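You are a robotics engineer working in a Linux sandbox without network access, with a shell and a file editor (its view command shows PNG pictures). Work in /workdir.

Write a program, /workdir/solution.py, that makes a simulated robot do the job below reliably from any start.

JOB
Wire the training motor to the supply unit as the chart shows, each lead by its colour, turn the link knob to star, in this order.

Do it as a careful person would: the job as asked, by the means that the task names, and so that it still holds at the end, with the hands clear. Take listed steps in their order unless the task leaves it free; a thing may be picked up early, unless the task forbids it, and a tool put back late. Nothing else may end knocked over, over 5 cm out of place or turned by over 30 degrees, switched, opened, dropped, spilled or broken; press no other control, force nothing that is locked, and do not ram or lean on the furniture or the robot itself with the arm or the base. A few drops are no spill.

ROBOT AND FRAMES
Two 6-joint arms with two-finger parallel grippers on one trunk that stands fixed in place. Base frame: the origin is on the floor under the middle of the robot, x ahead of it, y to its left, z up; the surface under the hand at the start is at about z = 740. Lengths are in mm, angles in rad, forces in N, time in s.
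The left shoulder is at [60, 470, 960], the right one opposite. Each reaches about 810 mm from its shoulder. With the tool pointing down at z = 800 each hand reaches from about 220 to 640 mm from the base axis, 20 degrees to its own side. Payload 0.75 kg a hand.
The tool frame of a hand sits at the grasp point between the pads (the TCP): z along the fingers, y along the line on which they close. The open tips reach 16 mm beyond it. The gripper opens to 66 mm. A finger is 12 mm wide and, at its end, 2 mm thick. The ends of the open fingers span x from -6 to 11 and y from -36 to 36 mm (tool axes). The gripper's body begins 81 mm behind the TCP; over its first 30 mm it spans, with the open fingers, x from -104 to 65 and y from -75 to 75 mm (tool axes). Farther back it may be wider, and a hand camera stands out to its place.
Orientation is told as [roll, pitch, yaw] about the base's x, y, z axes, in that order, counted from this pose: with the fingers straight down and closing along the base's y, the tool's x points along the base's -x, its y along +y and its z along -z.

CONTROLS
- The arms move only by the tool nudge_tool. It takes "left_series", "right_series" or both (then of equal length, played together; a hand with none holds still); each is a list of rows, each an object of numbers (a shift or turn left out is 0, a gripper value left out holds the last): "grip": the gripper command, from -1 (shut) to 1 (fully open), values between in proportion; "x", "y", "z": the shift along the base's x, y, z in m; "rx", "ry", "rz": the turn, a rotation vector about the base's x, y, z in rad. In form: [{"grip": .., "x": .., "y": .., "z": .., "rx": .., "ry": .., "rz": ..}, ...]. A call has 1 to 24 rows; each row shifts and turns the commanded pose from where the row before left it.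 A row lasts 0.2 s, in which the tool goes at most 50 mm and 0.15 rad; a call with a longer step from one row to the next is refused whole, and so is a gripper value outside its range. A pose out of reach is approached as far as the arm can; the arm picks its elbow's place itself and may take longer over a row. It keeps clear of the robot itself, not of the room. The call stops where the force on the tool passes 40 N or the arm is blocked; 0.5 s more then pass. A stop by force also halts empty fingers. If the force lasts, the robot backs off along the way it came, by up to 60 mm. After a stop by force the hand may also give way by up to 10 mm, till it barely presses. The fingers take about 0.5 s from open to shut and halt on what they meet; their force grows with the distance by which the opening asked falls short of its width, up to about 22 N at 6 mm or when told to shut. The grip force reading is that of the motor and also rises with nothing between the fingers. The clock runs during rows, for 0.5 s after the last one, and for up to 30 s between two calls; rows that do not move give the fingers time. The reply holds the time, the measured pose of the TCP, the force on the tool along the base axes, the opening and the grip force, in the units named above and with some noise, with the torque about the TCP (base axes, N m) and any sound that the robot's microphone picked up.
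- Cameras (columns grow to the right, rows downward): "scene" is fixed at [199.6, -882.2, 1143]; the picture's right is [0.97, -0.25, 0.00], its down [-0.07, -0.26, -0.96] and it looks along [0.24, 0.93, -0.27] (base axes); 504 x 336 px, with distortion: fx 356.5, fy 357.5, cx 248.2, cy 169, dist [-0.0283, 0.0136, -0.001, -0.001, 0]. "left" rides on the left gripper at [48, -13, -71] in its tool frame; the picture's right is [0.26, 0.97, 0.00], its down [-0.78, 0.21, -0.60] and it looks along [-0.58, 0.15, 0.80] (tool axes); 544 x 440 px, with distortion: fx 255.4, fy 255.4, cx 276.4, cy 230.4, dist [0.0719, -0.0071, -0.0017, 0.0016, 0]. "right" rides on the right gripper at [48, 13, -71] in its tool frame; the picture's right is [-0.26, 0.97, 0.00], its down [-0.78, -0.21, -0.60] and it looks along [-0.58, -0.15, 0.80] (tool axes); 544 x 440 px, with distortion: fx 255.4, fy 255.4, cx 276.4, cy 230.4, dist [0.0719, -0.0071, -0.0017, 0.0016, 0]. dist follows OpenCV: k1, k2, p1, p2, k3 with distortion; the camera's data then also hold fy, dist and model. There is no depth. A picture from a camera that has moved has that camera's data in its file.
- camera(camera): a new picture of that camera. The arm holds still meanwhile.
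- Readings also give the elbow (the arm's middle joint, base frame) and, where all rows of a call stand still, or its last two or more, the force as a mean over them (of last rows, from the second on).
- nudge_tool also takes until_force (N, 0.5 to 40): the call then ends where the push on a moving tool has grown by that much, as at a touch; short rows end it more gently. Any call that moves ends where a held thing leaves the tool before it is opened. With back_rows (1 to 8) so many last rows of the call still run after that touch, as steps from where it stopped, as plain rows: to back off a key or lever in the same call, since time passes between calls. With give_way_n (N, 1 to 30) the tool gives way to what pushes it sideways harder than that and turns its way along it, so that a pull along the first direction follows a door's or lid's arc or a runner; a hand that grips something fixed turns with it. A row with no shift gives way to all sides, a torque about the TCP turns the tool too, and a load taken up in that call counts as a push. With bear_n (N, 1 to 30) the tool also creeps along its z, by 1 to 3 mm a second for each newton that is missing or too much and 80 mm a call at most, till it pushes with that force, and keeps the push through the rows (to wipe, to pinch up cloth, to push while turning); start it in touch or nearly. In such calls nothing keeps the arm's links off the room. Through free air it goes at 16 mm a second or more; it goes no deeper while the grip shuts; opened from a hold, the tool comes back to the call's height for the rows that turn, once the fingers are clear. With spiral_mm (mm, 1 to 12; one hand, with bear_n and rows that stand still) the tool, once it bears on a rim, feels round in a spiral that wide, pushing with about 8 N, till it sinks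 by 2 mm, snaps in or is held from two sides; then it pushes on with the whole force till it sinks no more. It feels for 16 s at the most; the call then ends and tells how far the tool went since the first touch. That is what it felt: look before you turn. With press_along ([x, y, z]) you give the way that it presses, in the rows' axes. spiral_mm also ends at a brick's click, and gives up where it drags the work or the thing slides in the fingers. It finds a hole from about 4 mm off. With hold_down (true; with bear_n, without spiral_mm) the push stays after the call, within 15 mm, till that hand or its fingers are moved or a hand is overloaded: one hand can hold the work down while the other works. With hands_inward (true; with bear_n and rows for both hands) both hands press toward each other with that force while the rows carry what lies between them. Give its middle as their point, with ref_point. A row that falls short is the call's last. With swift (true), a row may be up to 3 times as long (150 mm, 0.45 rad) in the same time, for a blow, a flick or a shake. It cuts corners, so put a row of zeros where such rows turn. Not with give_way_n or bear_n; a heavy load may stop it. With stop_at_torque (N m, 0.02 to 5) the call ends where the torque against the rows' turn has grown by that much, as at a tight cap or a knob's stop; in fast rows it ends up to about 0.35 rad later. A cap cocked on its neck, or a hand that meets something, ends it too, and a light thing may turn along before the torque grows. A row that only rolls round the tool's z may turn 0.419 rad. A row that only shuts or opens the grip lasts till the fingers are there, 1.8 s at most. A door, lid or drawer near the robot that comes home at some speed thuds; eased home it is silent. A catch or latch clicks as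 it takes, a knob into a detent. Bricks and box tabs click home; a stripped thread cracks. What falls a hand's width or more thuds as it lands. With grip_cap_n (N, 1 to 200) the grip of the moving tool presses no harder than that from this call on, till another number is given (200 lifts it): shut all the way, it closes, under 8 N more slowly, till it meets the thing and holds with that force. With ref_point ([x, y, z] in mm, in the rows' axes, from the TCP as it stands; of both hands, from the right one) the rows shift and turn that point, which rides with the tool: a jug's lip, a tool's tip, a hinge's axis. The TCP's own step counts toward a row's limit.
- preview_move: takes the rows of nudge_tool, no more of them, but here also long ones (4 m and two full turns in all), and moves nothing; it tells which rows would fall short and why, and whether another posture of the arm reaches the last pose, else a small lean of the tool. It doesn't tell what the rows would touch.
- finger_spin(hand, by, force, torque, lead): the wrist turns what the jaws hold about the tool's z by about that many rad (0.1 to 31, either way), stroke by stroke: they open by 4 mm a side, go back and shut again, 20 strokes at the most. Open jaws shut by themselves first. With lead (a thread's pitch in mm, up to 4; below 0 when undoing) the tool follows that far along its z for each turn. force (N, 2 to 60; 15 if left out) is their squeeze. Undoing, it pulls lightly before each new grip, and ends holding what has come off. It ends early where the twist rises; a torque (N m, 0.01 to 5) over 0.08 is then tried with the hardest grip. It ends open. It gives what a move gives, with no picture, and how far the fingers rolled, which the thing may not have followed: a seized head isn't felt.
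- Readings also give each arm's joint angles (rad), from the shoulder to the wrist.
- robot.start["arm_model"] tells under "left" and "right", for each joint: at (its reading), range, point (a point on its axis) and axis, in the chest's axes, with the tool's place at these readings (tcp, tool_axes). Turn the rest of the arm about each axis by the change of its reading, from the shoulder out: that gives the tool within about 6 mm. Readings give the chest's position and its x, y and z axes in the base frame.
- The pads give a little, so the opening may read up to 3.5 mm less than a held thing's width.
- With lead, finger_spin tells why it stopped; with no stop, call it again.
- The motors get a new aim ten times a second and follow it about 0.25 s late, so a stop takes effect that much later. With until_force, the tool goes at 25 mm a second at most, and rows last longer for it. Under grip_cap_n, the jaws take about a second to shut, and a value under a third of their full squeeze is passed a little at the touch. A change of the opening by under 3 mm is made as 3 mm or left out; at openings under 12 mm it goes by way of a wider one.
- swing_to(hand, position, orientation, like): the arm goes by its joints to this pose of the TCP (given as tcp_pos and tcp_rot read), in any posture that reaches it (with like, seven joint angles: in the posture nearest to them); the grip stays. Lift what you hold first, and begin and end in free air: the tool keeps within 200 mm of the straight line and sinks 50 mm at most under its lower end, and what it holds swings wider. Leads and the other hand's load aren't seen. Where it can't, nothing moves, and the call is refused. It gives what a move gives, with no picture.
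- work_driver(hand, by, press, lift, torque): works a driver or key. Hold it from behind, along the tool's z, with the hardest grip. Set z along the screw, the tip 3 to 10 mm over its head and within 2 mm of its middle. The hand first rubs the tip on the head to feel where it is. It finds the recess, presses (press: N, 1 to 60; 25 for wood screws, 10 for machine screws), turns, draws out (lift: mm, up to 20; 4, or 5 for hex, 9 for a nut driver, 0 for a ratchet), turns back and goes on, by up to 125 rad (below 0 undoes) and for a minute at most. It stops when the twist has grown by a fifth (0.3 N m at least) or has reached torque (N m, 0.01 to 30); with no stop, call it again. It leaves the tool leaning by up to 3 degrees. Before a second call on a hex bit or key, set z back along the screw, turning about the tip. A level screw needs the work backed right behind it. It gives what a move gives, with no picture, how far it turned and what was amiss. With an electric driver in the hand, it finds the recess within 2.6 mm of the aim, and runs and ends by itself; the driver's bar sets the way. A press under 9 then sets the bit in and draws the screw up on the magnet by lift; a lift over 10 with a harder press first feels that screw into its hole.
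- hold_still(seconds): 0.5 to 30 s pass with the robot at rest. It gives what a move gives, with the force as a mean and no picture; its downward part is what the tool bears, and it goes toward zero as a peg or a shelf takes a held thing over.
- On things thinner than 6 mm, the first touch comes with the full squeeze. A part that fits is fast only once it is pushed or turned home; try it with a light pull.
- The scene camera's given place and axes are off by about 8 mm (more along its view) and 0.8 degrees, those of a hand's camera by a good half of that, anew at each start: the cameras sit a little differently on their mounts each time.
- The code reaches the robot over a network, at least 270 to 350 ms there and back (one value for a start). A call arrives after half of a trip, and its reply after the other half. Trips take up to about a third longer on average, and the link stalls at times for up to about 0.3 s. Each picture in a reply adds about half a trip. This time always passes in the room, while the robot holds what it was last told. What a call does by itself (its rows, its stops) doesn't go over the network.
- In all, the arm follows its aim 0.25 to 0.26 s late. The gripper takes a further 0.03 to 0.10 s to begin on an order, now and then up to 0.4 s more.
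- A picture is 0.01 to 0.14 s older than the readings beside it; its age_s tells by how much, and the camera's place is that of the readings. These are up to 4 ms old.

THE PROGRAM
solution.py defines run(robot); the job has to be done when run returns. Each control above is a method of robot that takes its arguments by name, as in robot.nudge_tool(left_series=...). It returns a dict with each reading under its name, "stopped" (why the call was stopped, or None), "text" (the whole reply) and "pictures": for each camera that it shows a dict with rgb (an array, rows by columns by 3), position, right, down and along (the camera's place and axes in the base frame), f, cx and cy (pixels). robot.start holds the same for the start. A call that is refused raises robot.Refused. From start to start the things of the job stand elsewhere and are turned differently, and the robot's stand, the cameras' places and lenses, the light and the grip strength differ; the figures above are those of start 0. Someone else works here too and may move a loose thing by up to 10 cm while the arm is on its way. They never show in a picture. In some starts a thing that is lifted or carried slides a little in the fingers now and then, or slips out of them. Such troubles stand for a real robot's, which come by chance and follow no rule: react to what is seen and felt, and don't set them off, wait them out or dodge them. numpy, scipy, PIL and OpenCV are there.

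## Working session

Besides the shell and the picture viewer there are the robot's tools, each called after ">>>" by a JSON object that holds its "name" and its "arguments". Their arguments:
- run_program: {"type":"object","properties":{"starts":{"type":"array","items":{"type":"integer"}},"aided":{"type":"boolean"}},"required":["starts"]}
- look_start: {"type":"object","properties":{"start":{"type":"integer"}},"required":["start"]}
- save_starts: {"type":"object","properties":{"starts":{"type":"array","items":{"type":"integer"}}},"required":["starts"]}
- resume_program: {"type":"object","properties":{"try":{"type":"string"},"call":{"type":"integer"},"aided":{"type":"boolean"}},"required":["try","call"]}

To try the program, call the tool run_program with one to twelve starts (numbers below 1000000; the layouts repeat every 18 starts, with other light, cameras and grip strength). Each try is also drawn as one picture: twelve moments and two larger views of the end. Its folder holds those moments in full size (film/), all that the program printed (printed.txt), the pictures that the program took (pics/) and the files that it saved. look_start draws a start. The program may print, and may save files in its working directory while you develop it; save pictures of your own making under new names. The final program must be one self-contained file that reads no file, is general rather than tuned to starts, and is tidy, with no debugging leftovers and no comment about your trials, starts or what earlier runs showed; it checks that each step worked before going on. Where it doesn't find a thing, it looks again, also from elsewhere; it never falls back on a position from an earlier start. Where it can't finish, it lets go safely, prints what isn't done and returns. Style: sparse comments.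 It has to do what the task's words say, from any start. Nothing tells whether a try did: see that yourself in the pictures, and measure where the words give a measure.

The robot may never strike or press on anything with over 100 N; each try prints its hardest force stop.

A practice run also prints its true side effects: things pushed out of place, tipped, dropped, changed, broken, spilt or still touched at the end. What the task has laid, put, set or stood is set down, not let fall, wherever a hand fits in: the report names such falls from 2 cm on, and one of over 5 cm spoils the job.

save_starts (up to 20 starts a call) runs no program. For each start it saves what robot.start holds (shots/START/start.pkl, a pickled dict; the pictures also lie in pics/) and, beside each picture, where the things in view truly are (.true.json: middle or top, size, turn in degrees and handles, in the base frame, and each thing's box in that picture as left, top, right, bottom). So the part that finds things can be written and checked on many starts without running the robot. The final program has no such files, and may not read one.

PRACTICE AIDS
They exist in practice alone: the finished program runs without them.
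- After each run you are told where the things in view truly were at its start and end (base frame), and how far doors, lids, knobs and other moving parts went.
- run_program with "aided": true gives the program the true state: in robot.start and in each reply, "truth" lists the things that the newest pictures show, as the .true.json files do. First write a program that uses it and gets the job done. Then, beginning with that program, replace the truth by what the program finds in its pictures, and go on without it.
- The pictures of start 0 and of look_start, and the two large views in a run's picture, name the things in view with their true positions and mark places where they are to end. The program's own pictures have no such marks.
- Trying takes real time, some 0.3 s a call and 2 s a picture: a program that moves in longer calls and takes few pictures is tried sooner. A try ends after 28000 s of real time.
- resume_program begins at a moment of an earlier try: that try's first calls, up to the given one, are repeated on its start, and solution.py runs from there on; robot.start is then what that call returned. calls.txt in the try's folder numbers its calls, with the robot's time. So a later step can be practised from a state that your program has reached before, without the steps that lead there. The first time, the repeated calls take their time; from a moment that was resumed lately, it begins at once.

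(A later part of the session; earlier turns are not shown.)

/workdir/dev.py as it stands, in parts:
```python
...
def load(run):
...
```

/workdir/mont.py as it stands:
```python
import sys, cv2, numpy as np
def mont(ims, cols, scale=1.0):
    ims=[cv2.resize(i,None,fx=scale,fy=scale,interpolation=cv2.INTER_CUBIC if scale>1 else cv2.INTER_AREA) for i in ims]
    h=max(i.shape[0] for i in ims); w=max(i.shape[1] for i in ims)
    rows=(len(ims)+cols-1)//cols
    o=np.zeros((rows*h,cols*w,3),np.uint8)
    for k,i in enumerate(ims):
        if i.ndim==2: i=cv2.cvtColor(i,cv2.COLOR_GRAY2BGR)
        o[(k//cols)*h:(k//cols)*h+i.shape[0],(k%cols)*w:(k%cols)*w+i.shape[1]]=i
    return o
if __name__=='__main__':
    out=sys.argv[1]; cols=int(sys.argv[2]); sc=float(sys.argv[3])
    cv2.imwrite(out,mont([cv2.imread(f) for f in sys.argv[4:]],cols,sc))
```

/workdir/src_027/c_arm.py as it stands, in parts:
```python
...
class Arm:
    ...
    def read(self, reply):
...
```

```bash
cd /workdir && sed -n 290,560p src/g_job.py; cat src/h_knob.py
```

```text
                raise Trouble(f"the {colour} plug cannot go in as it is held")
            R = pose[1]
            self.travel(arm, socket - 18 * way + R @ ([0, -7 * arm.side, 0] - tip), R)
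            view = self.check_hold(arm)
            if np.linalg.norm(arm.held.at([PIN_TIP, 0, 0]) - tip) < 6:
                break
        else:
            raise Trouble(f"the {colour} plug keeps sliding in the fingers")
        R, tip = (self.socket_pose(arm, name, colour, arm.held) or pose)[1], arm.held.at([PIN_TIP, 0, 0])
        body = on_tool(arm.held, view.tcp, view.tool).solid()
        ring = sight_ring(view, socket, box.axes, hidden=lambda points: body.hides(view, points))
        note("ring", None if ring is None else ring - socket, "roll", np.degrees(np.arcsin((R @ arm.held.axes)[2, 1])), arm.stretch(*arm.pose))  #D
        hole = ring if anew and ring is not None else socket
        # Along the camera's line of sight to the tip, so that an error in its distance does no harm.
        sight = R @ unit(tip - arm.chain.mount[0])
        for _ in range(3):
            for gap in (12, 6, 2, -1.5):
                arm.move(hole - gap * sight - R @ tip, R)
                note("  in", gap, arm.pose[0] + arm.pose[1] @ tip - (hole - gap * sight), pose_truth(arm, colour, socket))  #D
                miss = arm.pose[0] + arm.pose[1] @ tip - hole
                miss = np.linalg.norm(miss - sight * (miss @ way) / (sight @ way))
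                if miss > 14:
                    raise Trouble(f"something holds the {colour} plug back")
            if miss < 2:
                break
        return R

    def pin_place(self, arm, name):
        """How deep the pin's tip is in its socket, and how far off the hole's line."""
        plug = on_tool(arm.held, *arm.pose)
        depth, *across = (plug.at([PIN_TIP, 0, 0]) - self.socket(name, plug.colour)) @ self.units[name].axes
        return depth, np.linalg.norm(across)

    def pin_is_in(self, arm, name, least):
        depth, off = self.pin_place(arm, name)
        return depth > least and off < 5

    def push_home(self, arm, name, R):
        """Pushes harder and harder till the plug snaps in, unless its pin is not in the hole."""
        tip, axes = arm.held.at([PIN_TIP, 0, 0]), self.units[name].axes
        line, aside = None, np.zeros(2)
        for force, pitch, yaw in PUSHES:
            if "snap" in arm.heard:
                break
            stopped = arm.push(tip, axes[:, 0], axes @ [force, *aside], turn(axes @ np.radians([0, pitch, yaw])) @ R)
            note("  push", force, pitch, yaw, aside, arm.pose[0] + arm.pose[1] @ tip - self.socket(name, arm.held.colour), arm.force, arm.heard, pose_truth(arm, arm.held.colour, self.socket(name, arm.held.colour)))  #D
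            # After a stop by force the arm backs off, and may draw the plug out again.
            if "force" in (stopped or ""):
                arm.heard = ""
            depth, off = self.pin_place(arm, name)
            if stopped or arm.opening < 2 or depth > PIN_LENGTH + 3.5 or off > 6 or force >= 12 and depth < 4.5:
                break
            # A hand that drifts off the hole's line loads the pin from the side, and jams it.
            across = (arm.pose[0] + arm.pose[1] @ tip) @ axes[:, 1:]
            line = across if line is None or depth < 5 else line
            aside = np.clip(0.5 * aside + 2.5 * (line - across), -5, 5)
        arm.ease()

    def insert(self, arm, name):
        colour, way = arm.held.colour, self.units[name].axes[:, 0]
        for attempt in range(4):
            R = self.aim_pin(arm, name, attempt > 0)
            arm.heard = ""
            self.push_home(arm, name, R)
            depth, off = self.pin_place(arm, name)
            if "snap" not in arm.heard and depth < 7 and off < 3.5 and attempt % 2 == 0:
                note("MISSED")  #D
                arm.feel_round(way)
                note("felt", *self.pin_place(arm, name), pose_truth(arm, colour, self.socket(name, colour)), arm.reply["stopped"])  #D
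                if self.pin_is_in(arm, name, 4.5):
                    self.push_home(arm, name, R)
            if "snap" not in arm.heard and self.pin_is_in(arm, name, 7):
                with contextlib.suppress(Trouble):
                    self.check_hold(arm)
            if arm.held is None:
                raise Trouble(f"the {colour} plug has slipped out")
            if "snap" in arm.heard or self.pin_is_in(arm, name, 7):
                return self.leave_plug(arm, name)
            note("MISSED again", *self.pin_place(arm, name))  #D
            for _ in range(2):
                arm.move(arm.pose[0] - (self.pin_place(arm, name)[0] + 12) * way, R, step=8)
        raise Trouble(f"the {colour} plug does not go into the {name}'s socket")

    def leave_plug(self, arm, name):
        """Lets go of a plug in its socket and sees how it sits there."""
        colour, way = arm.held.colour, self.units[name].axes[:, 0]
        left = unit(np.cross(np.cross(way, arm.pose[1] @ arm.held.axes[:, 1]), way))
        self.seated[name, colour] = Plug(colour, self.socket(name, colour) - HALF_BODY * way, np.column_stack([way, left, np.cross(way, left)]))
        snapped = "snap" in arm.heard
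        self.let_go(arm)
        self.standing_out.pop((name, colour), None)
        note("SEATED" if snapped else "NOSNAP", name, colour, pose_truth(arm, colour, self.socket(name, colour)))  #D
        if snapped:
            self.tries[colour], self.failures[colour] = 0, []
        else:
            self.inspect(arm, name, [colour])
            if (name, colour) in self.seated:
                self.standing_out.setdefault((name, colour), 0.0)

    def inspect(self, arm, name, colours):
        """Looks down on plugs in their sockets, and notes those that stand out of them or are gone."""
        box, views = self.units[name], []
        for colour in colours:
            home, seen = self.seated[name, colour], None
            for twist in (None, 0, 0.5 * arm.side, -0.5 * arm.side):
                if twist is not None:
                    views.append(self.look_down(arm, home.place, box.yaw + twist, 165))
                    keep("seat " + colour, views[-1], seated={k: (p.place, p.axes) for k, p in self.seated.items()})  #D
                near = [v for v in views if v.shows(home.at(BODY)).all() and abs((v.place - home.place) @ box.axes[:, 1]) < 110]
                if near:
                    seen = fit_plug(home, near[-2:], (8, 1, 1, 0.1, 0.03, 0.03), self.solids(but=home), STANDING_OUT)
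                    gap = (home.place - seen.place) @ box.axes[:, 0]
                    note("inspect", name, colour, twist, seen.score, (seen.place - home.place) @ box.axes, pose_truth(arm, colour, home.place))  #D
                    if seen.score > 0.55 and (gap < 2 or twist is not None):
                        break
            if seen is None or seen.score <= 0.55:
                del self.seated[name, colour]
                self.standing_out.pop((name, colour), None)
            elif gap >= 2:
                self.standing_out[name, colour] = gap

    def reseat(self, name, colour, attempt):
        """Grips a plug that stands out of its socket and pushes it in."""
        home, gap = self.seated.pop((name, colour)), self.standing_out[name, colour]
        hands = sorted(self.hands_for(name, colour), key=lambda hand: abs(hand[0].chain.points[1, 1] - home.place[1]))
        arm, pitch = hands[attempt // 2 % len(hands)]
        held = Grasp(pitch=pitch).hold(colour)
        pose = self.socket_pose(arm, name, colour, held)
        self.seated[name, colour] = home
        note("RESEAT", name, colour, gap, arm.hand)  #D
        R = pose[1]
        p = home.at([-gap, 0, 0]) - R @ held.place
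        arm.grip(22)
        self.travel(arm, p - 24 * R[:, 2], R)
        for back in (12, 5, 0):
            arm.move(p - back * R[:, 2], R)
        arm.grip(0)
        arm.held, arm.heard = held, ""
        if 10.5 < arm.opening < 18:
            self.push_home(arm, name, R)
        self.leave_plug(arm, name)

    def inward(self, name):
        """On which side of a unit the other one stands: 1 for its left."""
        return np.sign(np.mean([box.middle[1] for box in self.units.values()]) - self.units[name].middle[1])

    def unit_for(self, plug):
        twins = [p.place[1] for p in self.loose if p.colour == plug.colour and p is not plug]
        between = np.mean([box.middle[1] for box in self.units.values()])
        names = sorted(self.open_sockets(plug.colour), key=self.inward)
        return names[0] if plug.place[1] > (twins + [between])[0] else names[-1]

    def covers(self, plug, other):
        """Whether the other plug comes to lie under this one or its cord once it is in its socket."""
        name = self.unit_for(plug)
        ahead, aside, _ = (other.place - self.socket(name, plug.colour)) @ self.units[name].axes
        span = 120 if len(self.open_sockets(plug.colour)) == 2 else 330
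        return other is not plug and (-105 < ahead < 10 and abs(aside) < 65 or -180 < ahead < 10 and -25 < aside * self.inward(name) < span)

    def next_task(self):
        """The plug to take next, and whether it is only to be moved out of another's way."""
        def cost(plug):
            name = self.unit_for(plug)
            outward = -self.inward(name) * self.socket(name, plug.colour)[1]
            covered = sum(self.covers(plug, other) for other in self.loose)
            return 0.01 * outward + 25 * (not self.arms[name == "motor"].busy) + 7 * self.tries[plug.colour] + 20 * covered

        plug = min(self.loose, key=cost)
        in_the_way = [p for p in self.loose if self.covers(plug, p) and (self.unit_for(p), p.colour) not in self.moved_aside]
        return (in_the_way + [plug])[0], bool(in_the_way)

    def choose_grasp(self, arm, plug, pitch, bench_map):
        """A grasp fit for the socket unless one that only shifts the plug is surer: cost, target, grasp, arm, whether it is fit."""
        options = [(*self.plan_grasp(arm, plug, bench_map, body_grasps(plug, pitch) if pitch else []), arm, True)]
        if options[0][0] > 5.5:
            grasps = [*body_grasps(plug), *cord_grasps(plug, bench_map)]
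            options += [(*self.plan_grasp(other, plug, bench_map, grasps), other, False) for other in self.arms]
        return min(options, key=lambda option: option[0] + 2 * (option[3] is not arm))

    def connect(self, plug, aside):
        """Puts the plug into its socket, or else moves it to where it can be taken better."""
        name = self.unit_for(plug)
        state(self)  #D
        self.tries[plug.colour] += not aside
        hands = self.hands_for(name, plug.colour)
        if not hands:
            raise Trouble(f"the {name}'s socket for the {plug.colour} lead is out of reach")
        within = [arm for arm in self.arms if np.linalg.norm((plug.place - arm.chain.points[1])[:2]) < 700]
        arm, pitch = ([hand for hand in hands if hand[0] in within] or hands)[0]
        if arm not in within:
            arm, pitch = self.arms[int(plug.place[1] < 0)], None
        if aside:
            self.moved_aside.add((name, plug.colour))
        note("TASK", plug.colour, name, arm.hand, pitch and np.degrees(pitch), plug.place, "ASIDE" * aside)  #D
        above, bench_map = self.find_again(arm, plug)
        cost, target, grasp, arm, fit = self.choose_grasp(arm, plug, None if aside else pitch, bench_map)
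        if cost > 11 and self.rake(plug):
            return
        if grasp is None:
            raise Trouble(f"the {plug.colour} plug cannot be grasped where it lies")
        self.failures[plug.colour].append((plug.place, target is plug, target.at(grasp.spot), grasp.roll))
        goal, self.taken_from = self.open_place(name), target.place
        if target is plug:
            self.pick_up(arm, plug, grasp, above, fit)
        else:
            self.pinch_cord(arm, plug, target, grasp)
            goal = goal + np.linalg.norm(target.place - plug.place) * unit(goal - plug.place)
        if fit:
            self.insert(arm, name)
        else:
            self.put_down(arm, goal)

    def recover(self):
        """Leaves the hands empty and free."""
        for arm in self.arms:
            arm.ease()
            if arm.opening < 2:
                arm.held = None
            for goal in (self.taken_from, arm.pose[0], None):
                if arm.held:
                    with contextlib.suppress(Trouble):
                        self.let_go(arm) if goal is None else self.put_down(arm, goal)

    def wire(self):
        """Goes on till all ten plugs are seen to be home; returns whether they are."""
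        repushes, scans, counted, stale = collections.Counter(), collections.Counter(), 10, False
        for _ in range(60):
            todo = [key for key, gap in self.standing_out.items() if repushes[key] < (4 if gap else 1)]
            try:
                if todo:
                    repushes[todo[0]] += 1
                    self.reseat(*todo[0], repushes[todo[0]] - 1)
                elif len(self.seated) == 10:
                    self.standing_out = {}
                    for name in sorted(RINGS, key=lambda name: not self.arms[name == "motor"].busy):
                        self.inspect(self.arms[name == "motor"], name, sorted(COLOURS, key=lambda c: abs(self.wiring[c][name] - 2.1)))
                    if len(self.seated) == 10 and all(repushes[key] >= 4 for key in self.standing_out):
                        return not self.standing_out
                elif not self.loose and scans[len(self.seated)] >= 3:
                    break
                elif (not self.loose or self.count() < counted
                      or stale and not self.arms[self.unit_for(self.next_task()[0]) == "motor"].busy):
                    scans[len(self.seated)] += 1
                    self.scan()
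                    counted, stale = self.count(), False
                else:
                    stale = True
                    self.connect(*self.next_task())
            except Trouble as trouble:
                print(f"Trying anew: {trouble}.")
                note("TROUBLE", trouble)  #D
                self.recover()
        return False


# The link knob on top of the motor's unit: a bar on a dome, with a white stripe toward its tip.

KNOB, STAR = np.array([51.5, 0.0, 32.0]), -np.pi / 4
KNOB_PARTS = [(round_part((0, 14.5), (6, 13.5), (11, 7))[:, ::-1], 1),
              (np.array(list(itertools.product((-16, 16.5), (-4.6, 4.6), (3, 22)))), 1),
              (np.array(list(itertools.product((6.5, 16), (-1.2, 1.2), (22,)))), -3)]


def find_knob(view, box):
    """The knob's pivot and the heading of its stripe; None where it is not plain to see."""
    pivot, grey = box.middle + box.axes @ KNOB, view.rgb.astype(np.float32).mean(2)
    panel = np.median(view.sample(grey, pivot + np.array(list(itertools.product((-25, -20, 0), (-30, 30), (0,)))) @ box.axes.T))
    corner = np.clip(np.round(view.project(pivot + 11 * UP)).astype(int) - 75, 0, None)
    dark = ((ramp(grey / panel, 0.8, 0.45) - 0.5) * ~view.fingers(2))[corner[1]:corner[1] + 150, corner[0]:corner[0] + 150]
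    if min(dark.shape) < 100:
        return None
    dark = cv2.resize(dark.astype(np.float32), None, fx=2, fy=2)

    def painted(x):
        mask = np.zeros(dark.shape, np.float32)
        for part, value in KNOB_PARTS:
            pixels = 2 * (view.project(pivot + [x[0], x[1], 0] + part @ turn(x[2] / 12 * UP).T) - corner) + 0.5
            cv2.fillConvexPoly(mask, cv2.convexHull(np.round(8 * pixels).astype(np.int32)), value, shift=3)
        return mask

    def best(options):
        return max(options, key=lambda x: np.sum(painted(x) * dark))

    x = best(np.array(list(itertools.product((-2, 0, 2), (-2, 0, 2), 12 * (box.yaw + np.radians(np.arange(-180, 180, 9)))))))
    for step in (1, 1, 1, 0.5, 0.5, 0.25, 0.25):
        x = best(x + step * np.array(list(itertools.product((0, -1, 1), repeat=3))))
    mask = painted(x)
    note("knob", x[:2], np.degrees(x[2] / 12), dark[mask > 0].mean(), dark[mask < 0].mean())  #D
    if dark[mask > 0].mean() < 0.2 or dark[mask < 0].mean() > 0.1:
        return None
    return pivot + [x[0], x[1], 0], x[2] / 12


def turn_knob(site):
    """Pinches the bar and turns it till its stripe is seen to point at star; returns whether it does."""
    box = site.units["motor"]
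    top = box.middle + box.axes @ KNOB + 22 * UP
    arm, goal = min(site.arms, key=lambda arm: np.linalg.norm(arm.chain.points[1] - top)), box.yaw + STAR
    for attempt in range(7):
        view = site.look_down(arm, top, box.yaw + (0, 0.3, -0.3)[attempt % 3], 150)
        keep("knob", view)  #D
        found = find_knob(view, box)
        if found is None:
            continue
        pivot, pointing = found
        note("  truth", [t["now"] for t in arm.reply.get("truth", []) if "now" in t])  #D
        if abs(pointing - goal) < np.radians(7):
            return True
        if attempt == 6:
            break
        for lean in np.radians(np.arange(0, 46, 2)):
            down, poses = leaning(arm, pivot, lean) @ -UP, []
            for angle in np.linspace(pointing, goal + np.sign(goal - pointing) * np.radians(3 + 2 * attempt), 7):
                across = unit(np.cross([np.cos(angle), np.sin(angle), 0], down))
                R = np.column_stack([np.cross(across, down), across, down])
                poses.append((pivot + 14.5 * UP - R @ FINGERTIP, R))
            if all(arm.reaches(p, R) for p, R in poses):
                break
        p, R = poses[0]
        arm.grip(22)
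        site.travel(arm, p - 26 * down, R)
        for back in (12, 5, 0):
            arm.move(p - back * down, R)
        arm.grip(0)
        note("  pinch", np.degrees(lean), arm.pose[0] - p, arm.opening, arm.force)  #D
        if 6 < arm.opening < 14:
            arm.move(*poses[-1], via=poses[1:-1])
        note("  turned", arm.pose[0] - poses[-1][0], arm.opening, arm.force, arm.reply[arm.hand + "_moment"], arm.heard, [t["now"] for t in arm.reply.get("truth", []) if "now" in t])  #D
        site.let_go(arm)
    return False


def run(robot):
    job, wired, starred = Job(robot), False, False
    try:
        job.survey()
        wired = job.wire()
        starred = wired and turn_knob(job)
    except (Trouble, robot.Refused) as trouble:
        print(f"Stopped: {trouble}")
    job.recover()
    for arm in job.arms:
        try:
            if arm.busy:
                job.rest(arm)
        except (Trouble, robot.Refused) as trouble:
            print(f"The {arm.hand} hand is not back at rest: {trouble}")
    for name, colour in itertools.product(RINGS, COLOURS):
        if (name, colour) not in job.seated or job.standing_out.get((name, colour)):
            print(f"Not done: the {colour} lead is not home in the {name}'s socket.")
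    print("Done: the motor is wired and the knob is at star." if starred else "Not done: the knob is not at star.")
```

```bash
cd /workdir && grep -nE "TASK|TROUBLE|loose|put down|SEATED|grasp|RAKE|pinched" runs/030_start22/log.txt | cut -c1-230; ls runs/030_start22; cat show.py
```

```text
33:[62] loose brown[368  73]1.67 brown[ 403 -422]1.64 black[444 172]1.61 black[ 424 -328]1.60 grey[ 262 -425]1.65 grey[234  78]1.64 blue[348 201]1.66 blue[ 377 -302]1.65 green[274 122]1.67 green[ 326 -381]1.67
35:[62] TASK green supply left 15.0 [274.9  122.32 749.45] 
37:[64] grasp left 0.0 0.38 (True, array([-4. ,  0. , -2.8]), array([15.,  0.]), 26)
56:[89] SEATED supply green T[472 -50 788] t90
57:[89] TASK blue supply left 15.0 [348.44 201.91 748.53] 
59:[92] grasp left 0.0 0.4 (True, array([-4. ,  0. , -2.8]), array([15.,  0.]), 26)
78:[117] SEATED supply blue T[472 -10 788] t90
79:[117] TASK grey supply left 15.0 [234.1   78.48 747.7 ] 
81:[120] grasp left 0.0 inf None
82:[120] grasp left 0.0 7.3 (True, array([-4. ,  0. , -1.2]), array([ 0., 22.]), 22)
83:[120] grasp right 0.0 7.77 (array([233.19,  37.12, 743.95]), array([ 0,  0, -3]), array([ 0., 20.]), 20)
88:[131] put down [333.35 147.98 749.62] 11.9
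89:[133] TASK brown supply left 15.0 [368.77  73.49 746.52] 
91:[136] grasp left 0.0 0.38 (True, array([-4. ,  0. , -2.8]), array([15.,  0.]), 26)
110:[162] SEATED supply brown T[472 110 788] t91
111:[162] TASK black supply left 15.0 [444.48 172.98 746.81] 
113:[165] grasp left 0.0 1.23 (True, array([-4. ,  0. , -2.8]), array([15., -8.]), 26)
130:[188] SEATED supply black T[472  70 788] t90
131:[188] TASK grey supply left 15.0 [333.35 147.98 749.62] 
133:[191] grasp left 0.0 0.38 (True, array([-4. ,  0. , -2.8]), array([15.,  0.]), 26)
151:[215] SEATED supply grey T[472  30 788] t91
162:[237] loose brown[ 414 -340]1.61 black[ 426 -324]1.46 grey[ 259 -364]1.66 blue[ 386 -337]1.66 green[ 333 -428]1.67
163:[237] TASK green motor right 15.0 [ 333.91 -428.72  746.54] 
165:[239] grasp right 0.0 0.38 (True, array([-4. ,  0. , -2.8]), array([15.,  0.]), 26)
183:[263] SEATED motor green T[ 472 -140  788] t90
184:[263] TASK black motor right 15.0 [ 426.46 -324.05  745.39] 
186:[266] grasp right 0.0 12.98 (True, array([-4. ,  0. , -1.2]), array([15., 14.]), 26)
187:[266] grasp left 0.0 inf None
188:[266] grasp right 0.0 7.56 (array([ 418.79, -282.72,  742.19]), array([ 0,  0, -3]), array([0., 0.]), 20)
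190:[272] pinched [-0.2   1.02  2.43] 4.6 [-2.   0.5 13.5]
191:[274] put down [ 289.71 -274.28  748.56] 4.1
192:[276] TASK brown motor right 15.0 [ 414.85 -340.98  745.61] 
195:[281] grasp right 0.0 2.32 (True, array([-1. ,  0. , -2.8]), array([15., -8.]), 22)
213:[305] SEATED motor brown T[ 472 -220  788] t90
214:[305] TASK grey motor right 15.0 [ 259.09 -364.23  746.25] 
216:[308] grasp right 0.0 1.23 (True, array([-4. ,  0. , -2.8]), array([15., -8.]), 26)
234:[332] SEATED motor grey T[ 472 -260  788] t90
235:[332] TASK blue motor right 15.0 [ 386.34 -337.79  746.06] 
237:[335] grasp right 0.0 0.39 (True, array([-4. ,  0. , -2.8]), array([15.,  0.]), 26)
255:[359] SEATED motor blue T[ 472 -300  788] t91
256:[359] TASK black motor right 15.0 [ 289.71 -274.28  748.56] 
259:[364] TROUBLE the black plug is not where it was
270:[385] loose black[ 538 -528]1.08
271:[385] TASK black motor right 15.0 [ 538.34 -528.02  744.99] 
274:[390] TROUBLE the black plug is not where it was
285:[411] loose
294:[428] loose black[ 529 -528]0.82
303:[445] loose black[ 533 -529]0.75
304:[445] TASK black motor right 15.0 [ 533.44 -529.03  746.4 ] 
307:[450] TROUBLE the black plug is not where it was
318:[471] loose black[ 539 -527]0.69
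327:[488] loose black[ 539 -527]0.42
336:[505] loose
calls.txt
film
film.png
log.pkl
log.txt
pics
printed.txt
rgb.bin
solution.py
exec(open('dev.py').read())
D,V=load(sys.argv[1]); cols=int(sys.argv[2]); sc=float(sys.argv[3])
idx=[int(a) for a in sys.argv[4:]] or range(len(V))
ims=[]
for i in idx:
    im=bgr(V[i].rgb); cv2.putText(im,f'{i} {V[i].tag}',(4,16),0,.6,(0,0,255),2); ims.append(im)
cv2.imwrite('v/a.png',mont(ims,cols,sc))
```

```bash
cd /workdir && cat dev.py | head -60; cat t60.py; python - <<'E'
import sys
sys.argv=['x']
exec(open('dev.py').read())
D,V=load('030_start22')
for i,v in enumerate(V): print(i,v.tag,end=' | ')
E
```

```text
import glob,pickle,time,sys,json
for f in sorted(glob.glob('/workdir/src/*.py')): exec(compile(open(f).read(),f,'exec'))
from mont import mont
np.set_printoptions(precision=2,suppress=True,linewidth=220)
def load0(run):
    D=pickle.load(open(f'/workdir/runs/{run}/log.pkl','rb'))
    ch={h:Chain(D['start'],h) for h in HANDS}
    V=[View(l[2]['pictures'][l[1]],ch[l[1]],np.array(l[3][l[1]+'_joint angles'])[JOINTS],l[3][l[1]+'_gripper_width']) for l in D['log']]
    return D,ch,V
def bgr(a): return cv2.cvtColor(np.ascontiguousarray(a),cv2.COLOR_RGB2BGR)
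def errstr(e): return f'off {np.degrees(e[:6])} cam {e[6:9]} {np.degrees(e[9:])}'
def load(run):
    import copy
    d=(glob.glob(f'/workdir/runs/{run}') or glob.glob(f'/workdir/runs/{run}*'))[0]
    D=pickle.load(open(d+'/log.pkl','rb'))
    ch={h:Chain(D['start'],h) for h in HANDS};V=[]
    D['calls']=[(n,k,pickle.loads(o) if isinstance(o,bytes) else o) for n,k,o in D['calls']]
    for r in D['views']:
        if isinstance(r['rgb'],int): r['rgb']=np.array(np.memmap(d+'/rgb.bin',np.uint8,'r').reshape(-1,440,544,3)[r['rgb']])
        v=View.__new__(View);v.__dict__.update(r);v.chain=copy.copy(ch[r['hand']]);v.chain.error=r['error'];v.update();V.append(v)
    return D,V
def note(*a): print(*a)
def keep(*a,**k): pass
def load10(s,run='010'):
    D,V=load(f'{run}_start{s}')
    ch={h:Chain(D['start'],h) for h in HANDS}
    for h in HANDS: ch[h].error=D['err'][h]
    for v in V: v.chain=ch[v.hand]; v.update()
    T=D['truth']; P=[]
    for t in T:
        if t['name'].endswith('plug'):
            c=np.array(t['centre']); L=[u for u in T if u['name']==t['name'].replace('plug','lead')]
            e=min(L[0]['corners'],key=lambda q:np.linalg.norm(q-c)); P.append((t['name'].split()[0],c,unit(c-e)))
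    kn=np.array([t for t in T if t['name']=='link knob'][0]['pivot'])
    return D,V,ch,P,kn
def loadc(s,run='010'):
    D,V,ch,P,kn=load10(s,run); C=pickle.load(open(f'/workdir/runs/{run}_start{s}/cal.pkl','rb'))
    for h in ch: ch[h].error=C['err'][h]; ch[h].tint=C['tint'][h]
    for v in V: v.update()
    return D,V,ch,P,kn,{n:Unit(n,*a) for n,a in C['U'].items()},C['marks']
def dots(im,v,X,col=(0,0,255),r=2,sc=1):
    for p in v.project(np.array(X,float).reshape(-1,3)): cv2.circle(im,tuple(np.round(((p+.5)*sc-.5)*8).astype(int)),r*8,col,-1,cv2.LINE_AA,3)
CC=dict(brown=(30,80,160),black=(0,0,0),grey=(150,150,150),blue=(255,60,0),green=(0,180,0),mat=(200,240,255))
def draw_map(m):
    im=sum(m.maps[c][...,None]*np.array(CC[c]) for c in CC)/np.maximum(sum(m.maps.values()),1e-3)[...,None]+(1-m.known[...,None])*[255,200,255]
    return np.ascontiguousarray(np.clip(im,0,255).astype(np.uint8))
def crop(v,plug,txt='',r=60,sc=2,more=()):
    im=cv2.resize(bgr(v.rgb),None,fx=sc,fy=sc,interpolation=cv2.INTER_CUBIC)
    for p,col in list(more)+[(plug,(0,0,255))]:
        L=outline(p,v)[0]
        if len(L):
            for q in v.project(p.at(L)):
                x,y=np.round((q+.5)*sc-.5).astype(int)
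                if 0<=y<im.shape[0] and 0<=x<im.shape[1]: im[y,x]=col
    c=np.clip(v.project(plug.place),0,[543,439]); im=cv2.getRectSubPix(im,(2*r*sc,2*r*sc),tuple(map(float,np.round(c*sc)+.5)))
    cv2.putText(im,txt,(2,12),0,.42,(255,0,255),1); return im
exec(open('dev.py').read())
import re
for run in sys.argv[1:]:
    D=pickle.load(open(f'runs/{run}/log.pkl','rb')); print(run)
    L=[l for l in open(f'runs/{run}/log.txt').read().splitlines() if re.search('TASK|SEATED|put down|pinched|shut',l)]
    ev=[(int(l[1:l.index(']')]),l[:70]) for l in L]
    known={}
    for i,(n,k,o) in enumerate(D['calls']):
        o=pickle.loads(o) if isinstance(o,bytes) else o
        for t in o.get('truth',[]):
            if t['name'].endswith('plug'):
                c=np.array(t['centre']); K=known.setdefault(t['name'],[])
                if c[2]>760: continue
                j=min(range(len(K)),key=lambda j:np.linalg.norm(K[j]-c),default=None)
                if j is None or (len(K)<2 and np.linalg.norm(K[j]-c)>250): K.append(c)
                elif np.linalg.norm(K[j]-c)>20: ev.append((i+1,f'      {i+1} {t["name"]} {K[j][:2].astype(int)} -> {c[:2].astype(int)}')); K[j]=c
    for _,l in sorted(ev,key=lambda e:e[0]):
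        if 'shut' not in l and 'SEATED' not in l and _<330: print(l)
0 survey | 1 survey | 2 survey | 3 survey | 4 survey | 5 survey | 6 survey | 7 survey | 8 survey | 9 survey | 10 survey | 11 survey | 12 survey | 13 survey | 14 survey | 15 survey | 16 survey | 17 survey | 18 survey | 19 survey | 20 survey | 21 survey | 22 sockets | 23 sockets | 24 sockets | 25 sockets | 26 sockets | 27 sockets | 28 above green | 29 near green | 30 held green | 31 above blue | 32 near blue | 33 held blue | 34 above grey | 35 near grey | 36 above brown | 37 near brown | 38 held brown | 39 above black | 40 near black | 41 held black | 42 above grey | 43 near grey | 44 held grey | 45 survey | 46 survey | 47 survey | 48 survey | 49 survey | 50 survey | 51 survey | 52 survey | 53 survey | 54 survey | 55 above green | 56 near green | 57 held green | 58 above black | 59 cord black | 60 above brown | 61 above brown | 62 near brown | 63 held brown | 64 above grey | 65 near grey | 66 held grey | 67 above blue | 68 near blue | 69 held blue | 70 above black | 71 above black | 72 survey | 73 survey | 74 survey | 75 survey | 76 survey | 77 survey | 78 survey | 79 survey | 80 survey | 81 survey | 82 above black | 83 above black | 84 survey | 85 survey | 86 survey | 87 survey | 88 survey | 89 survey | 90 survey | 91 survey | 92 survey | 93 survey | 94 survey | 95 survey | 96 survey | 97 survey | 98 survey | 99 survey | 100 survey | 101 survey | 102 survey | 103 survey | 104 survey | 105 survey | 106 survey | 107 survey | 108 survey | 109 survey | 110 above black | 111 above black | 112 survey | 113 survey | 114 survey | 115 survey | 116 survey | 117 survey | 118 survey | 119 survey | 120 survey | 121 survey | 122 survey | 123 survey | 124 survey | 125 survey | 126 survey | 127 survey | 128 survey | 129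 survey | 130 survey | 131 survey | 132 survey | 133 survey | 134 survey | 135 survey | 136 survey | 137 survey | 
```

```bash
cd /workdir && python show.py 030_start22 3 0.9 58 59 60 61 64 67 68 70 71
```

```text
(no output)
```

View /workdir/v/a.png

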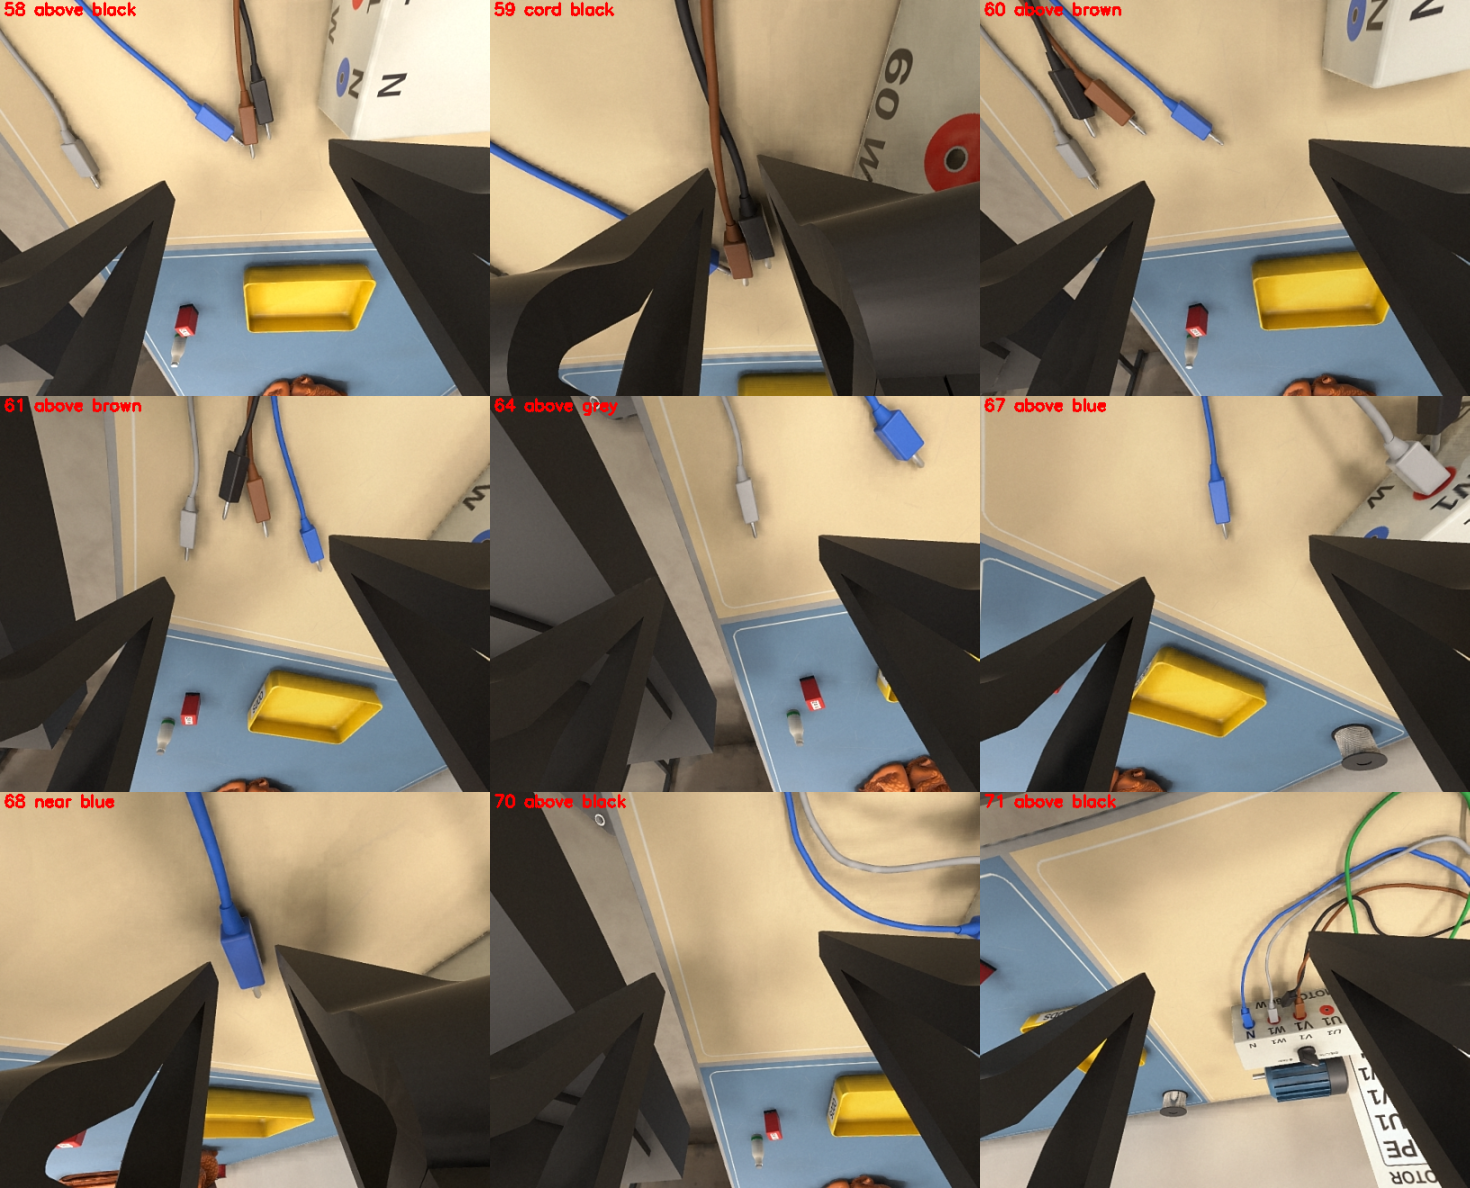

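```bash
cd /workdir && grep -nE "TASK|TROUBLE|STOP|loose|put down|SEATED|NOSNAP|grasp|RAKE|pinched|inspect|RESEAT|MISS" runs/030_start19/log.txt | cut -c1-200; python - <<'E'
import sys
sys.argv=['x']
exec(open('dev.py').read())
D,V=load('030_start19')
for i,v in enumerate(V): 
    if v.tag!='survey': print(i,v.tag,end=' | ')
E
```

```text
33:[62] loose brown[ 361 -380]1.67 brown[396 124]1.66 black[ 481 -400]1.63 black[514 104]1.55 grey[ 382 -215]1.55 grey[393 287]1.50 blue[ 434 -243]1.66 blue[526 237]1.53 green[446 295]1.65 green[ 511 
35:[62] TASK green supply left 15.0 [446.41 295.51 744.3 ] 
37:[64] grasp left 0.0 0.38 (True, array([-4. ,  0. , -2.8]), array([15.,  0.]), 26)
56:[89] SEATED supply green T[522   0 788] t90
57:[89] TASK blue supply left 15.0 [526.41 237.71 744.5 ] 
59:[92] grasp left 0.0 inf None
60:[92] grasp left 0.0 3.48 (True, array([-4. ,  0. , -2.8]), array([0., 0.]), 26)
61:[92] grasp right 0.0 inf None
66:[103] put down [391.36 198.65 747.22] 11.8
67:[105] TASK blue supply left 15.0 [391.36 198.65 747.22] 
69:[108] grasp left 0.0 1.27 (True, array([-8. ,  0. , -2.8]), array([15.,  0.]), 26)
86:[131] SEATED supply blue T[522  40 788] t90
87:[131] TASK black supply left 15.0 [514.19 104.57 744.18] ASIDE
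89:[134] grasp left 0.0 inf None
90:[134] grasp left 0.0 13.34 (True, array([-11. ,   0. ,  -1.2]), array([  0., -22.]), 18)
91:[134] grasp right 0.0 inf None
92:[134] RAKE left -27 0 0 22.02 [-1.  0.  0.]
99:[142] TASK grey supply left 15.0 [393.36 287.57 745.34] 
101:[145] grasp left 0.0 0.38 (True, array([-4. ,  0. , -2.8]), array([15.,  0.]), 26)
120:[170] SEATED supply grey T[522  80 788] t91
121:[170] TASK brown supply left 15.0 [396.6  124.49 746.03] ASIDE
123:[173] grasp left 0.0 inf None
124:[173] grasp left 0.0 2.88 (True, array([-4. ,  0. , -2.8]), array([15.,  0.]), 26)
125:[173] grasp right 0.0 3.4 (True, array([-4. ,  0. , -2.8]), array([30.,  0.]), 26)
130:[184] put down [390.73 199.55 747.32] 11.8
131:[186] TASK black supply left 15.0 [479.88 102.21 744.64] 
133:[189] grasp left 0.0 3.03 (True, array([-4. ,  0. , -1.2]), array([ 15., -14.]), 26)
137:[198] TROUBLE the fingers do not get down beside the black plug
138:[198] TASK black supply left 15.0 [447.52 101.55 744.79] 
140:[201] grasp left 0.0 6.11 (True, array([-8. ,  0. , -1.2]), array([ 15., -14.]), 26)
141:[201] grasp left 0.0 6.73 (array([462.36,  61.13, 741.  ]), array([ 0,  0, -3]), array([  0., -10.]), 20)
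142:[201] grasp right 0.0 inf None
161:[227] SEATED supply black T[522 120 788] t90
162:[227] TASK brown supply left 15.0 [390.73 199.55 747.32] 
164:[230] grasp left 0.0 0.38 (True, array([-4. ,  0. , -2.8]), array([15.,  0.]), 26)
182:[254] SEATED supply brown T[522 160 788] t90
193:[276] loose brown[ 367 -268]1.67 black[ 475 -321]1.64 grey[ 355 -141]1.48 blue[ 398 -269]1.66 green[ 510 -245]1.67
194:[276] TASK green motor right 15.0 [ 510.95 -245.41  746.69] 
196:[278] grasp right 0.0 inf None
197:[278] grasp left 0.0 inf None
198:[278] grasp right 0.0 4.77 (True, array([-11. ,   0. ,  -2.8]), array([45.,  0.]), 26)
203:[289] put down [ 391.7  -350.89  747.62] 11.8
204:[291] TASK grey motor right 15.0 [ 355.1  -141.14  746.96] 
206:[294] grasp right 0.54 16.8 (True, array([-4. ,  0. , -2.8]), array([15.,  0.]), 26)
207:[294] grasp left 0.54 10.8 (array([362.83, -89.32, 741.68]), array([ 0,  0, -3]), array([20.,  0.]), 20)
208:[294] grasp right 0.54 10.1 (array([362.83, -89.32, 741.68]), array([ 0,  0, -3]), array([0., 0.]), 20)
210:[300] pinched [0.6  0.78 2.71] 2.7 [3.1 3.9 8.7]
211:[301] STOP stopped in row 8 (right hand): the force on the tool passed its limit at 44 N (the readings are from after the stop); the commanded pose is now the measured one
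212:[301] TROUBLE the right hand met something on its way
213:[303] put down [ 369.17 -101.13  746.23] 2.7
214:[305] TASK grey motor right 15.0 [ 369.17 -101.13  746.23] 
217:[310] grasp right 0.0 2.49 (True, array([-4. ,  0. , -1.2]), array([15.,  0.]), 26)
226:[322] TROUBLE something holds the grey plug back
227:[324] put down [ 370.35 -154.03  749.66] 11.8
228:[326] TASK green motor right 15.0 [ 391.7  -350.89  747.62] 
229:[327] STOP stopped in row 6 (right hand): the force on the tool passed its limit at 40 N (the readings are from after the stop); the commanded pose is now the measured one
230:[327] TROUBLE the right hand met something on its way
231:[327] TASK green motor right 15.0 [ 391.7  -350.89  747.62] 
233:[330] grasp right 0.0 0.41 (True, array([-4. ,  0. , -2.8]), array([15.,  0.]), 26)
251:[354] SEATED motor green T[522 -90 788] t90
252:[354] TASK grey motor right 15.0 [ 370.35 -154.03  749.66] 
255:[359] grasp right 0.13 1.91 (True, array([-4. ,  0. , -1.2]), array([15.,  0.]), 26)
280:[390] SEATED motor grey T[ 522 -210  788] t90
281:[390] TASK black motor right 15.0 [ 475.81 -321.18  745.62] 
284:[395] grasp right 0.0 inf None
285:[395] grasp left 0.0 inf None
286:[395] grasp right 0.0 4.13 (True, array([-4. ,  0. , -2.8]), array([-20.,   0.]), 26)
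291:[406] put down [ 324.75 -197.02  748.89] 16.3
292:[408] TASK brown motor right 15.0 [ 367.47 -268.07  746.6 ] 
294:[411] grasp right 0.0 6.95 (True, array([-8. , -2. ,  0.4]), array([15.,  0.]), 22)
295:[411] grasp left 0.0 inf None
296:[411] grasp right 0.0 5.68 (array([ 380.71, -243.39,  741.72]), array([ 0,  0, -3]), array([0., 0.]), 20)
298:[417] pinched [-1.25  0.14 -0.42] 1.5 [-4.9 -1.   5.9]
299:[419] put down [ 414.22 -200.59  745.74] 1.5
300:[421] TASK black motor right 15.0 [ 324.75 -197.02  748.89] 
302:[424] grasp right 0.0 0.69 (True, array([-4. ,  0. , -2.8]), array([15.,  0.]), 26)
321:[449] SEATED motor black T[ 522 -130  788] t90
322:[449] TASK brown motor right 15.0 [ 414.22 -200.59  745.74] 
325:[454] grasp right 0.0 2.35 (True, array([-8. ,  0. , -2.8]), array([15.,  0.]), 22)
343:[478] SEATED motor brown T[ 522 -170  788] t90
344:[478] TASK blue motor right 15.0 [ 398.95 -269.41  746.03] 
346:[481] grasp right 0.0 1.33 (True, array([-4. ,  0. , -2.8]), array([15., -8.]), 26)
364:[506] SEATED motor blue T[ 522 -250  788] t89
366:[509] inspect motor brown 0 0.99 [ 0.82 -0.17 -0.12] T[ 522 -170  788] t90
367:[509] inspect motor grey None 0.99 [ 0.18  0.64 -0.31] T[ 522 -210  788] t90
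368:[509] inspect motor black None 0.82 [ 1.58  0.4  -0.07] T[ 522 -130  788] t90
369:[509] inspect motor blue None 1.0 [ 0.51 -0.03 -0.01] T[ 522 -250  788] t89
370:[509] inspect motor green None 0.99 [ 1.01 -0.    0.01] T[522 -90 788] t90
372:[512] inspect supply grey 0 0.98 [-0.56 -0.05 -0.05] T[522  80 788] t90
373:[512] inspect supply blue None 0.98 [0.5  0.13 0.02] T[522  40 788] t90
374:[512] inspect supply black None 0.79 [-0.74 -0.25  0.07] T[520 120 788] t90
375:[512] inspect supply green None 0.97 [0.36 0.05 0.06] 
376:[512] inspect supply brown None 0.94 [0.04 0.09 0.16] T[522 160 788] t90
22 sockets | 23 sockets | 24 sockets | 25 sockets | 26 sockets | 27 sockets | 28 above green | 29 near green | 30 held green | 31 above blue | 32 near blue | 33 above blue | 34 near blue | 35 held blue | 36 above black | 37 above grey | 38 near grey | 39 held grey | 40 above brown | 41 near brown | 42 above black | 43 near black | 44 above black | 45 near black | 46 held black | 47 above brown | 48 near brown | 49 held brown | 60 above green | 61 near green | 62 above grey | 63 cord grey | 64 above grey | 65 above grey | 66 near grey | 67 held grey | 68 above green | 69 near green | 70 held green | 71 above grey | 72 above grey | 73 near grey | 74 held grey | 75 above black | 76 above black | 77 near black | 78 above brown | 79 cord brown | 80 above black | 81 near black | 82 held black | 83 above brown | 84 above brown | 85 near brown | 86 held brown | 87 above blue | 88 near blue | 89 held blue | 90 seat brown | 91 seat grey | 92 knob | 93 knob | 
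```

```bash
cd /workdir && python show.py 030_start19 3 0.9 60 62 63 64 65 67 68 71 72 75 78 80; sed -n 204,232p runs/030_start19/log.txt | cut -c1-250; sed -n 138,161p runs/030_start19/log.txt | cut -c1-200
```

```text
[291] TASK grey motor right 15.0 [ 355.1  -141.14  746.96] 
[294] view 62 above grey
[294] grasp right 0.54 16.8 (True, array([-4. ,  0. , -2.8]), array([15.,  0.]), 26)
[294] grasp left 0.54 10.8 (array([362.83, -89.32, 741.68]), array([ 0,  0, -3]), array([20.,  0.]), 20)
[294] grasp right 0.54 10.1 (array([362.83, -89.32, 741.68]), array([ 0,  0, -3]), array([0., 0.]), 20)
[297] view 63 cord grey
[300] pinched [0.6  0.78 2.71] 2.7 [3.1 3.9 8.7]
[301] STOP stopped in row 8 (right hand): the force on the tool passed its limit at 44 N (the readings are from after the stop); the commanded pose is now the measured one
[301] TROUBLE the right hand met something on its way
[303] put down [ 369.17 -101.13  746.23] 2.7
[305] TASK grey motor right 15.0 [ 369.17 -101.13  746.23] 
[308] view 64 above grey
[310] view 65 above grey
[310] grasp right 0.0 2.49 (True, array([-4. ,  0. , -1.2]), array([15.,  0.]), 26)
[313] view 66 near grey
[313] near [ 364.71 -156.93  746.91] 7.77 [ 0.97 -1.26] 0.6 0.51 T[ 360 -161  749] e[ 5.8 -3.9 -2. ]
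[317]   down [ 1.36  0.02 -1.13] [-1.8 -0.8  2.4]
[318] shut 11.8 [-0.38 -0.   14.1 ] 15.37 T[ 363 -160  748] e[ 3.2 -4.8 -1. ]
[321] view 67 held grey
[321] hold 11.8 0.86 [-0.03  0.12 -0.95] 0.13 T[ 479 -184  791] e[ 4.5 -3.  -1.8]
[321] ring None roll 0.0 456.31
[322]   in 12 [-9.67 21.48  1.02] T[ 484 -189  797] t89
[322] TROUBLE something holds the grey plug back
[324] put down [ 370.35 -154.03  749.66] 11.8
[326] TASK green motor right 15.0 [ 391.7  -350.89  747.62] 
[327] STOP stopped in row 6 (right hand): the force on the tool passed its limit at 40 N (the readings are from after the stop); the commanded pose is now the measured one
[327] TROUBLE the right hand met something on its way
[327] TASK green motor right 15.0 [ 391.7  -350.89  747.62] 
[330] view 68 above green
[198] TASK black supply left 15.0 [447.52 101.55 744.79] 
[201] view 44 above black
[201] grasp left 0.0 6.11 (True, array([-8. ,  0. , -1.2]), array([ 15., -14.]), 26)
[201] grasp left 0.0 6.73 (array([462.36,  61.13, 741.  ]), array([ 0,  0, -3]), array([  0., -10.]), 20)
[201] grasp right 0.0 inf None
[204] view 45 near black
[204] near [446.9  102.   743.27] 4.77 [ 1.49 -1.11] 0.9 0.87 T[442 111 746] e[ 1.7 -1.7 -2.5]
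[209]   down [0.3  0.36 1.92] [-3.5  0.7  8.9]
[210] shut 11.8 [-5.1   0.   18.61] 15.1 T[441 111 748] e[ 3.4 -1.4 -4.3]
[213] view 46 held black
[213] hold 11.8 0.9 [0.74 0.48 2.65] 1.04 T[489 114 790] e[ 4.9 -3.4 -2.5]
[213] ring [-0.   -0.03 -0.12] roll -0.0 515.19
[214]   in 12 [-0.04  0.1  -2.56] T[494 119 793] t88
[215]   in 6 [ 3.61 -2.05  7.15] T[503 117 799] t89
[216]   in 2 [ 2.01 -1.89  2.1 ] T[505 118 792] t89
[217]   in -1.5 [-0.8   0.54 -0.84] T[505 120 787] t88
[218]   push 5 0 0 [0. 0.] [4.37 0.13 0.03] [-3.  -1.2 -0.5]  T[509 120 789] t89
[219]   push 9 0 0 [0. 0.] [6.5  0.18 0.04] [-15.2   6.3  -2. ]  T[511 120 789] t88
[220]   push 12 0 0 [-0.17 -0.02] [9.46 0.34 0.82] [-18.3   6.2  -2.1]  T[514 121 789] t87
[221]   push 15 -0.7 0 [-0.67 -1.97] [10.95 -0.02  0.45] [-23.2   8.4   2.1]  T[515 120 789] t87
[222]   push 18 -0.7 0 [-0.03 -2.02] [11.47 -0.13  0.33] [-28.3   9.4   3.2]  T[516 120 789] t87
[223]   push 21 -0.7 0 [ 0.56 -1.76] [11.8  -0.07  0.25] [-26.1   4.7   2.2]  T[516 120 789] t87
[224]   push 22 -2.5 0 [ 0.7  -1.41] [18.15  0.12  0.97] [-15.   -7.    3.2] snap T[522 120 789] t88
[227] SEATED supply black T[522 120 788] t90
```

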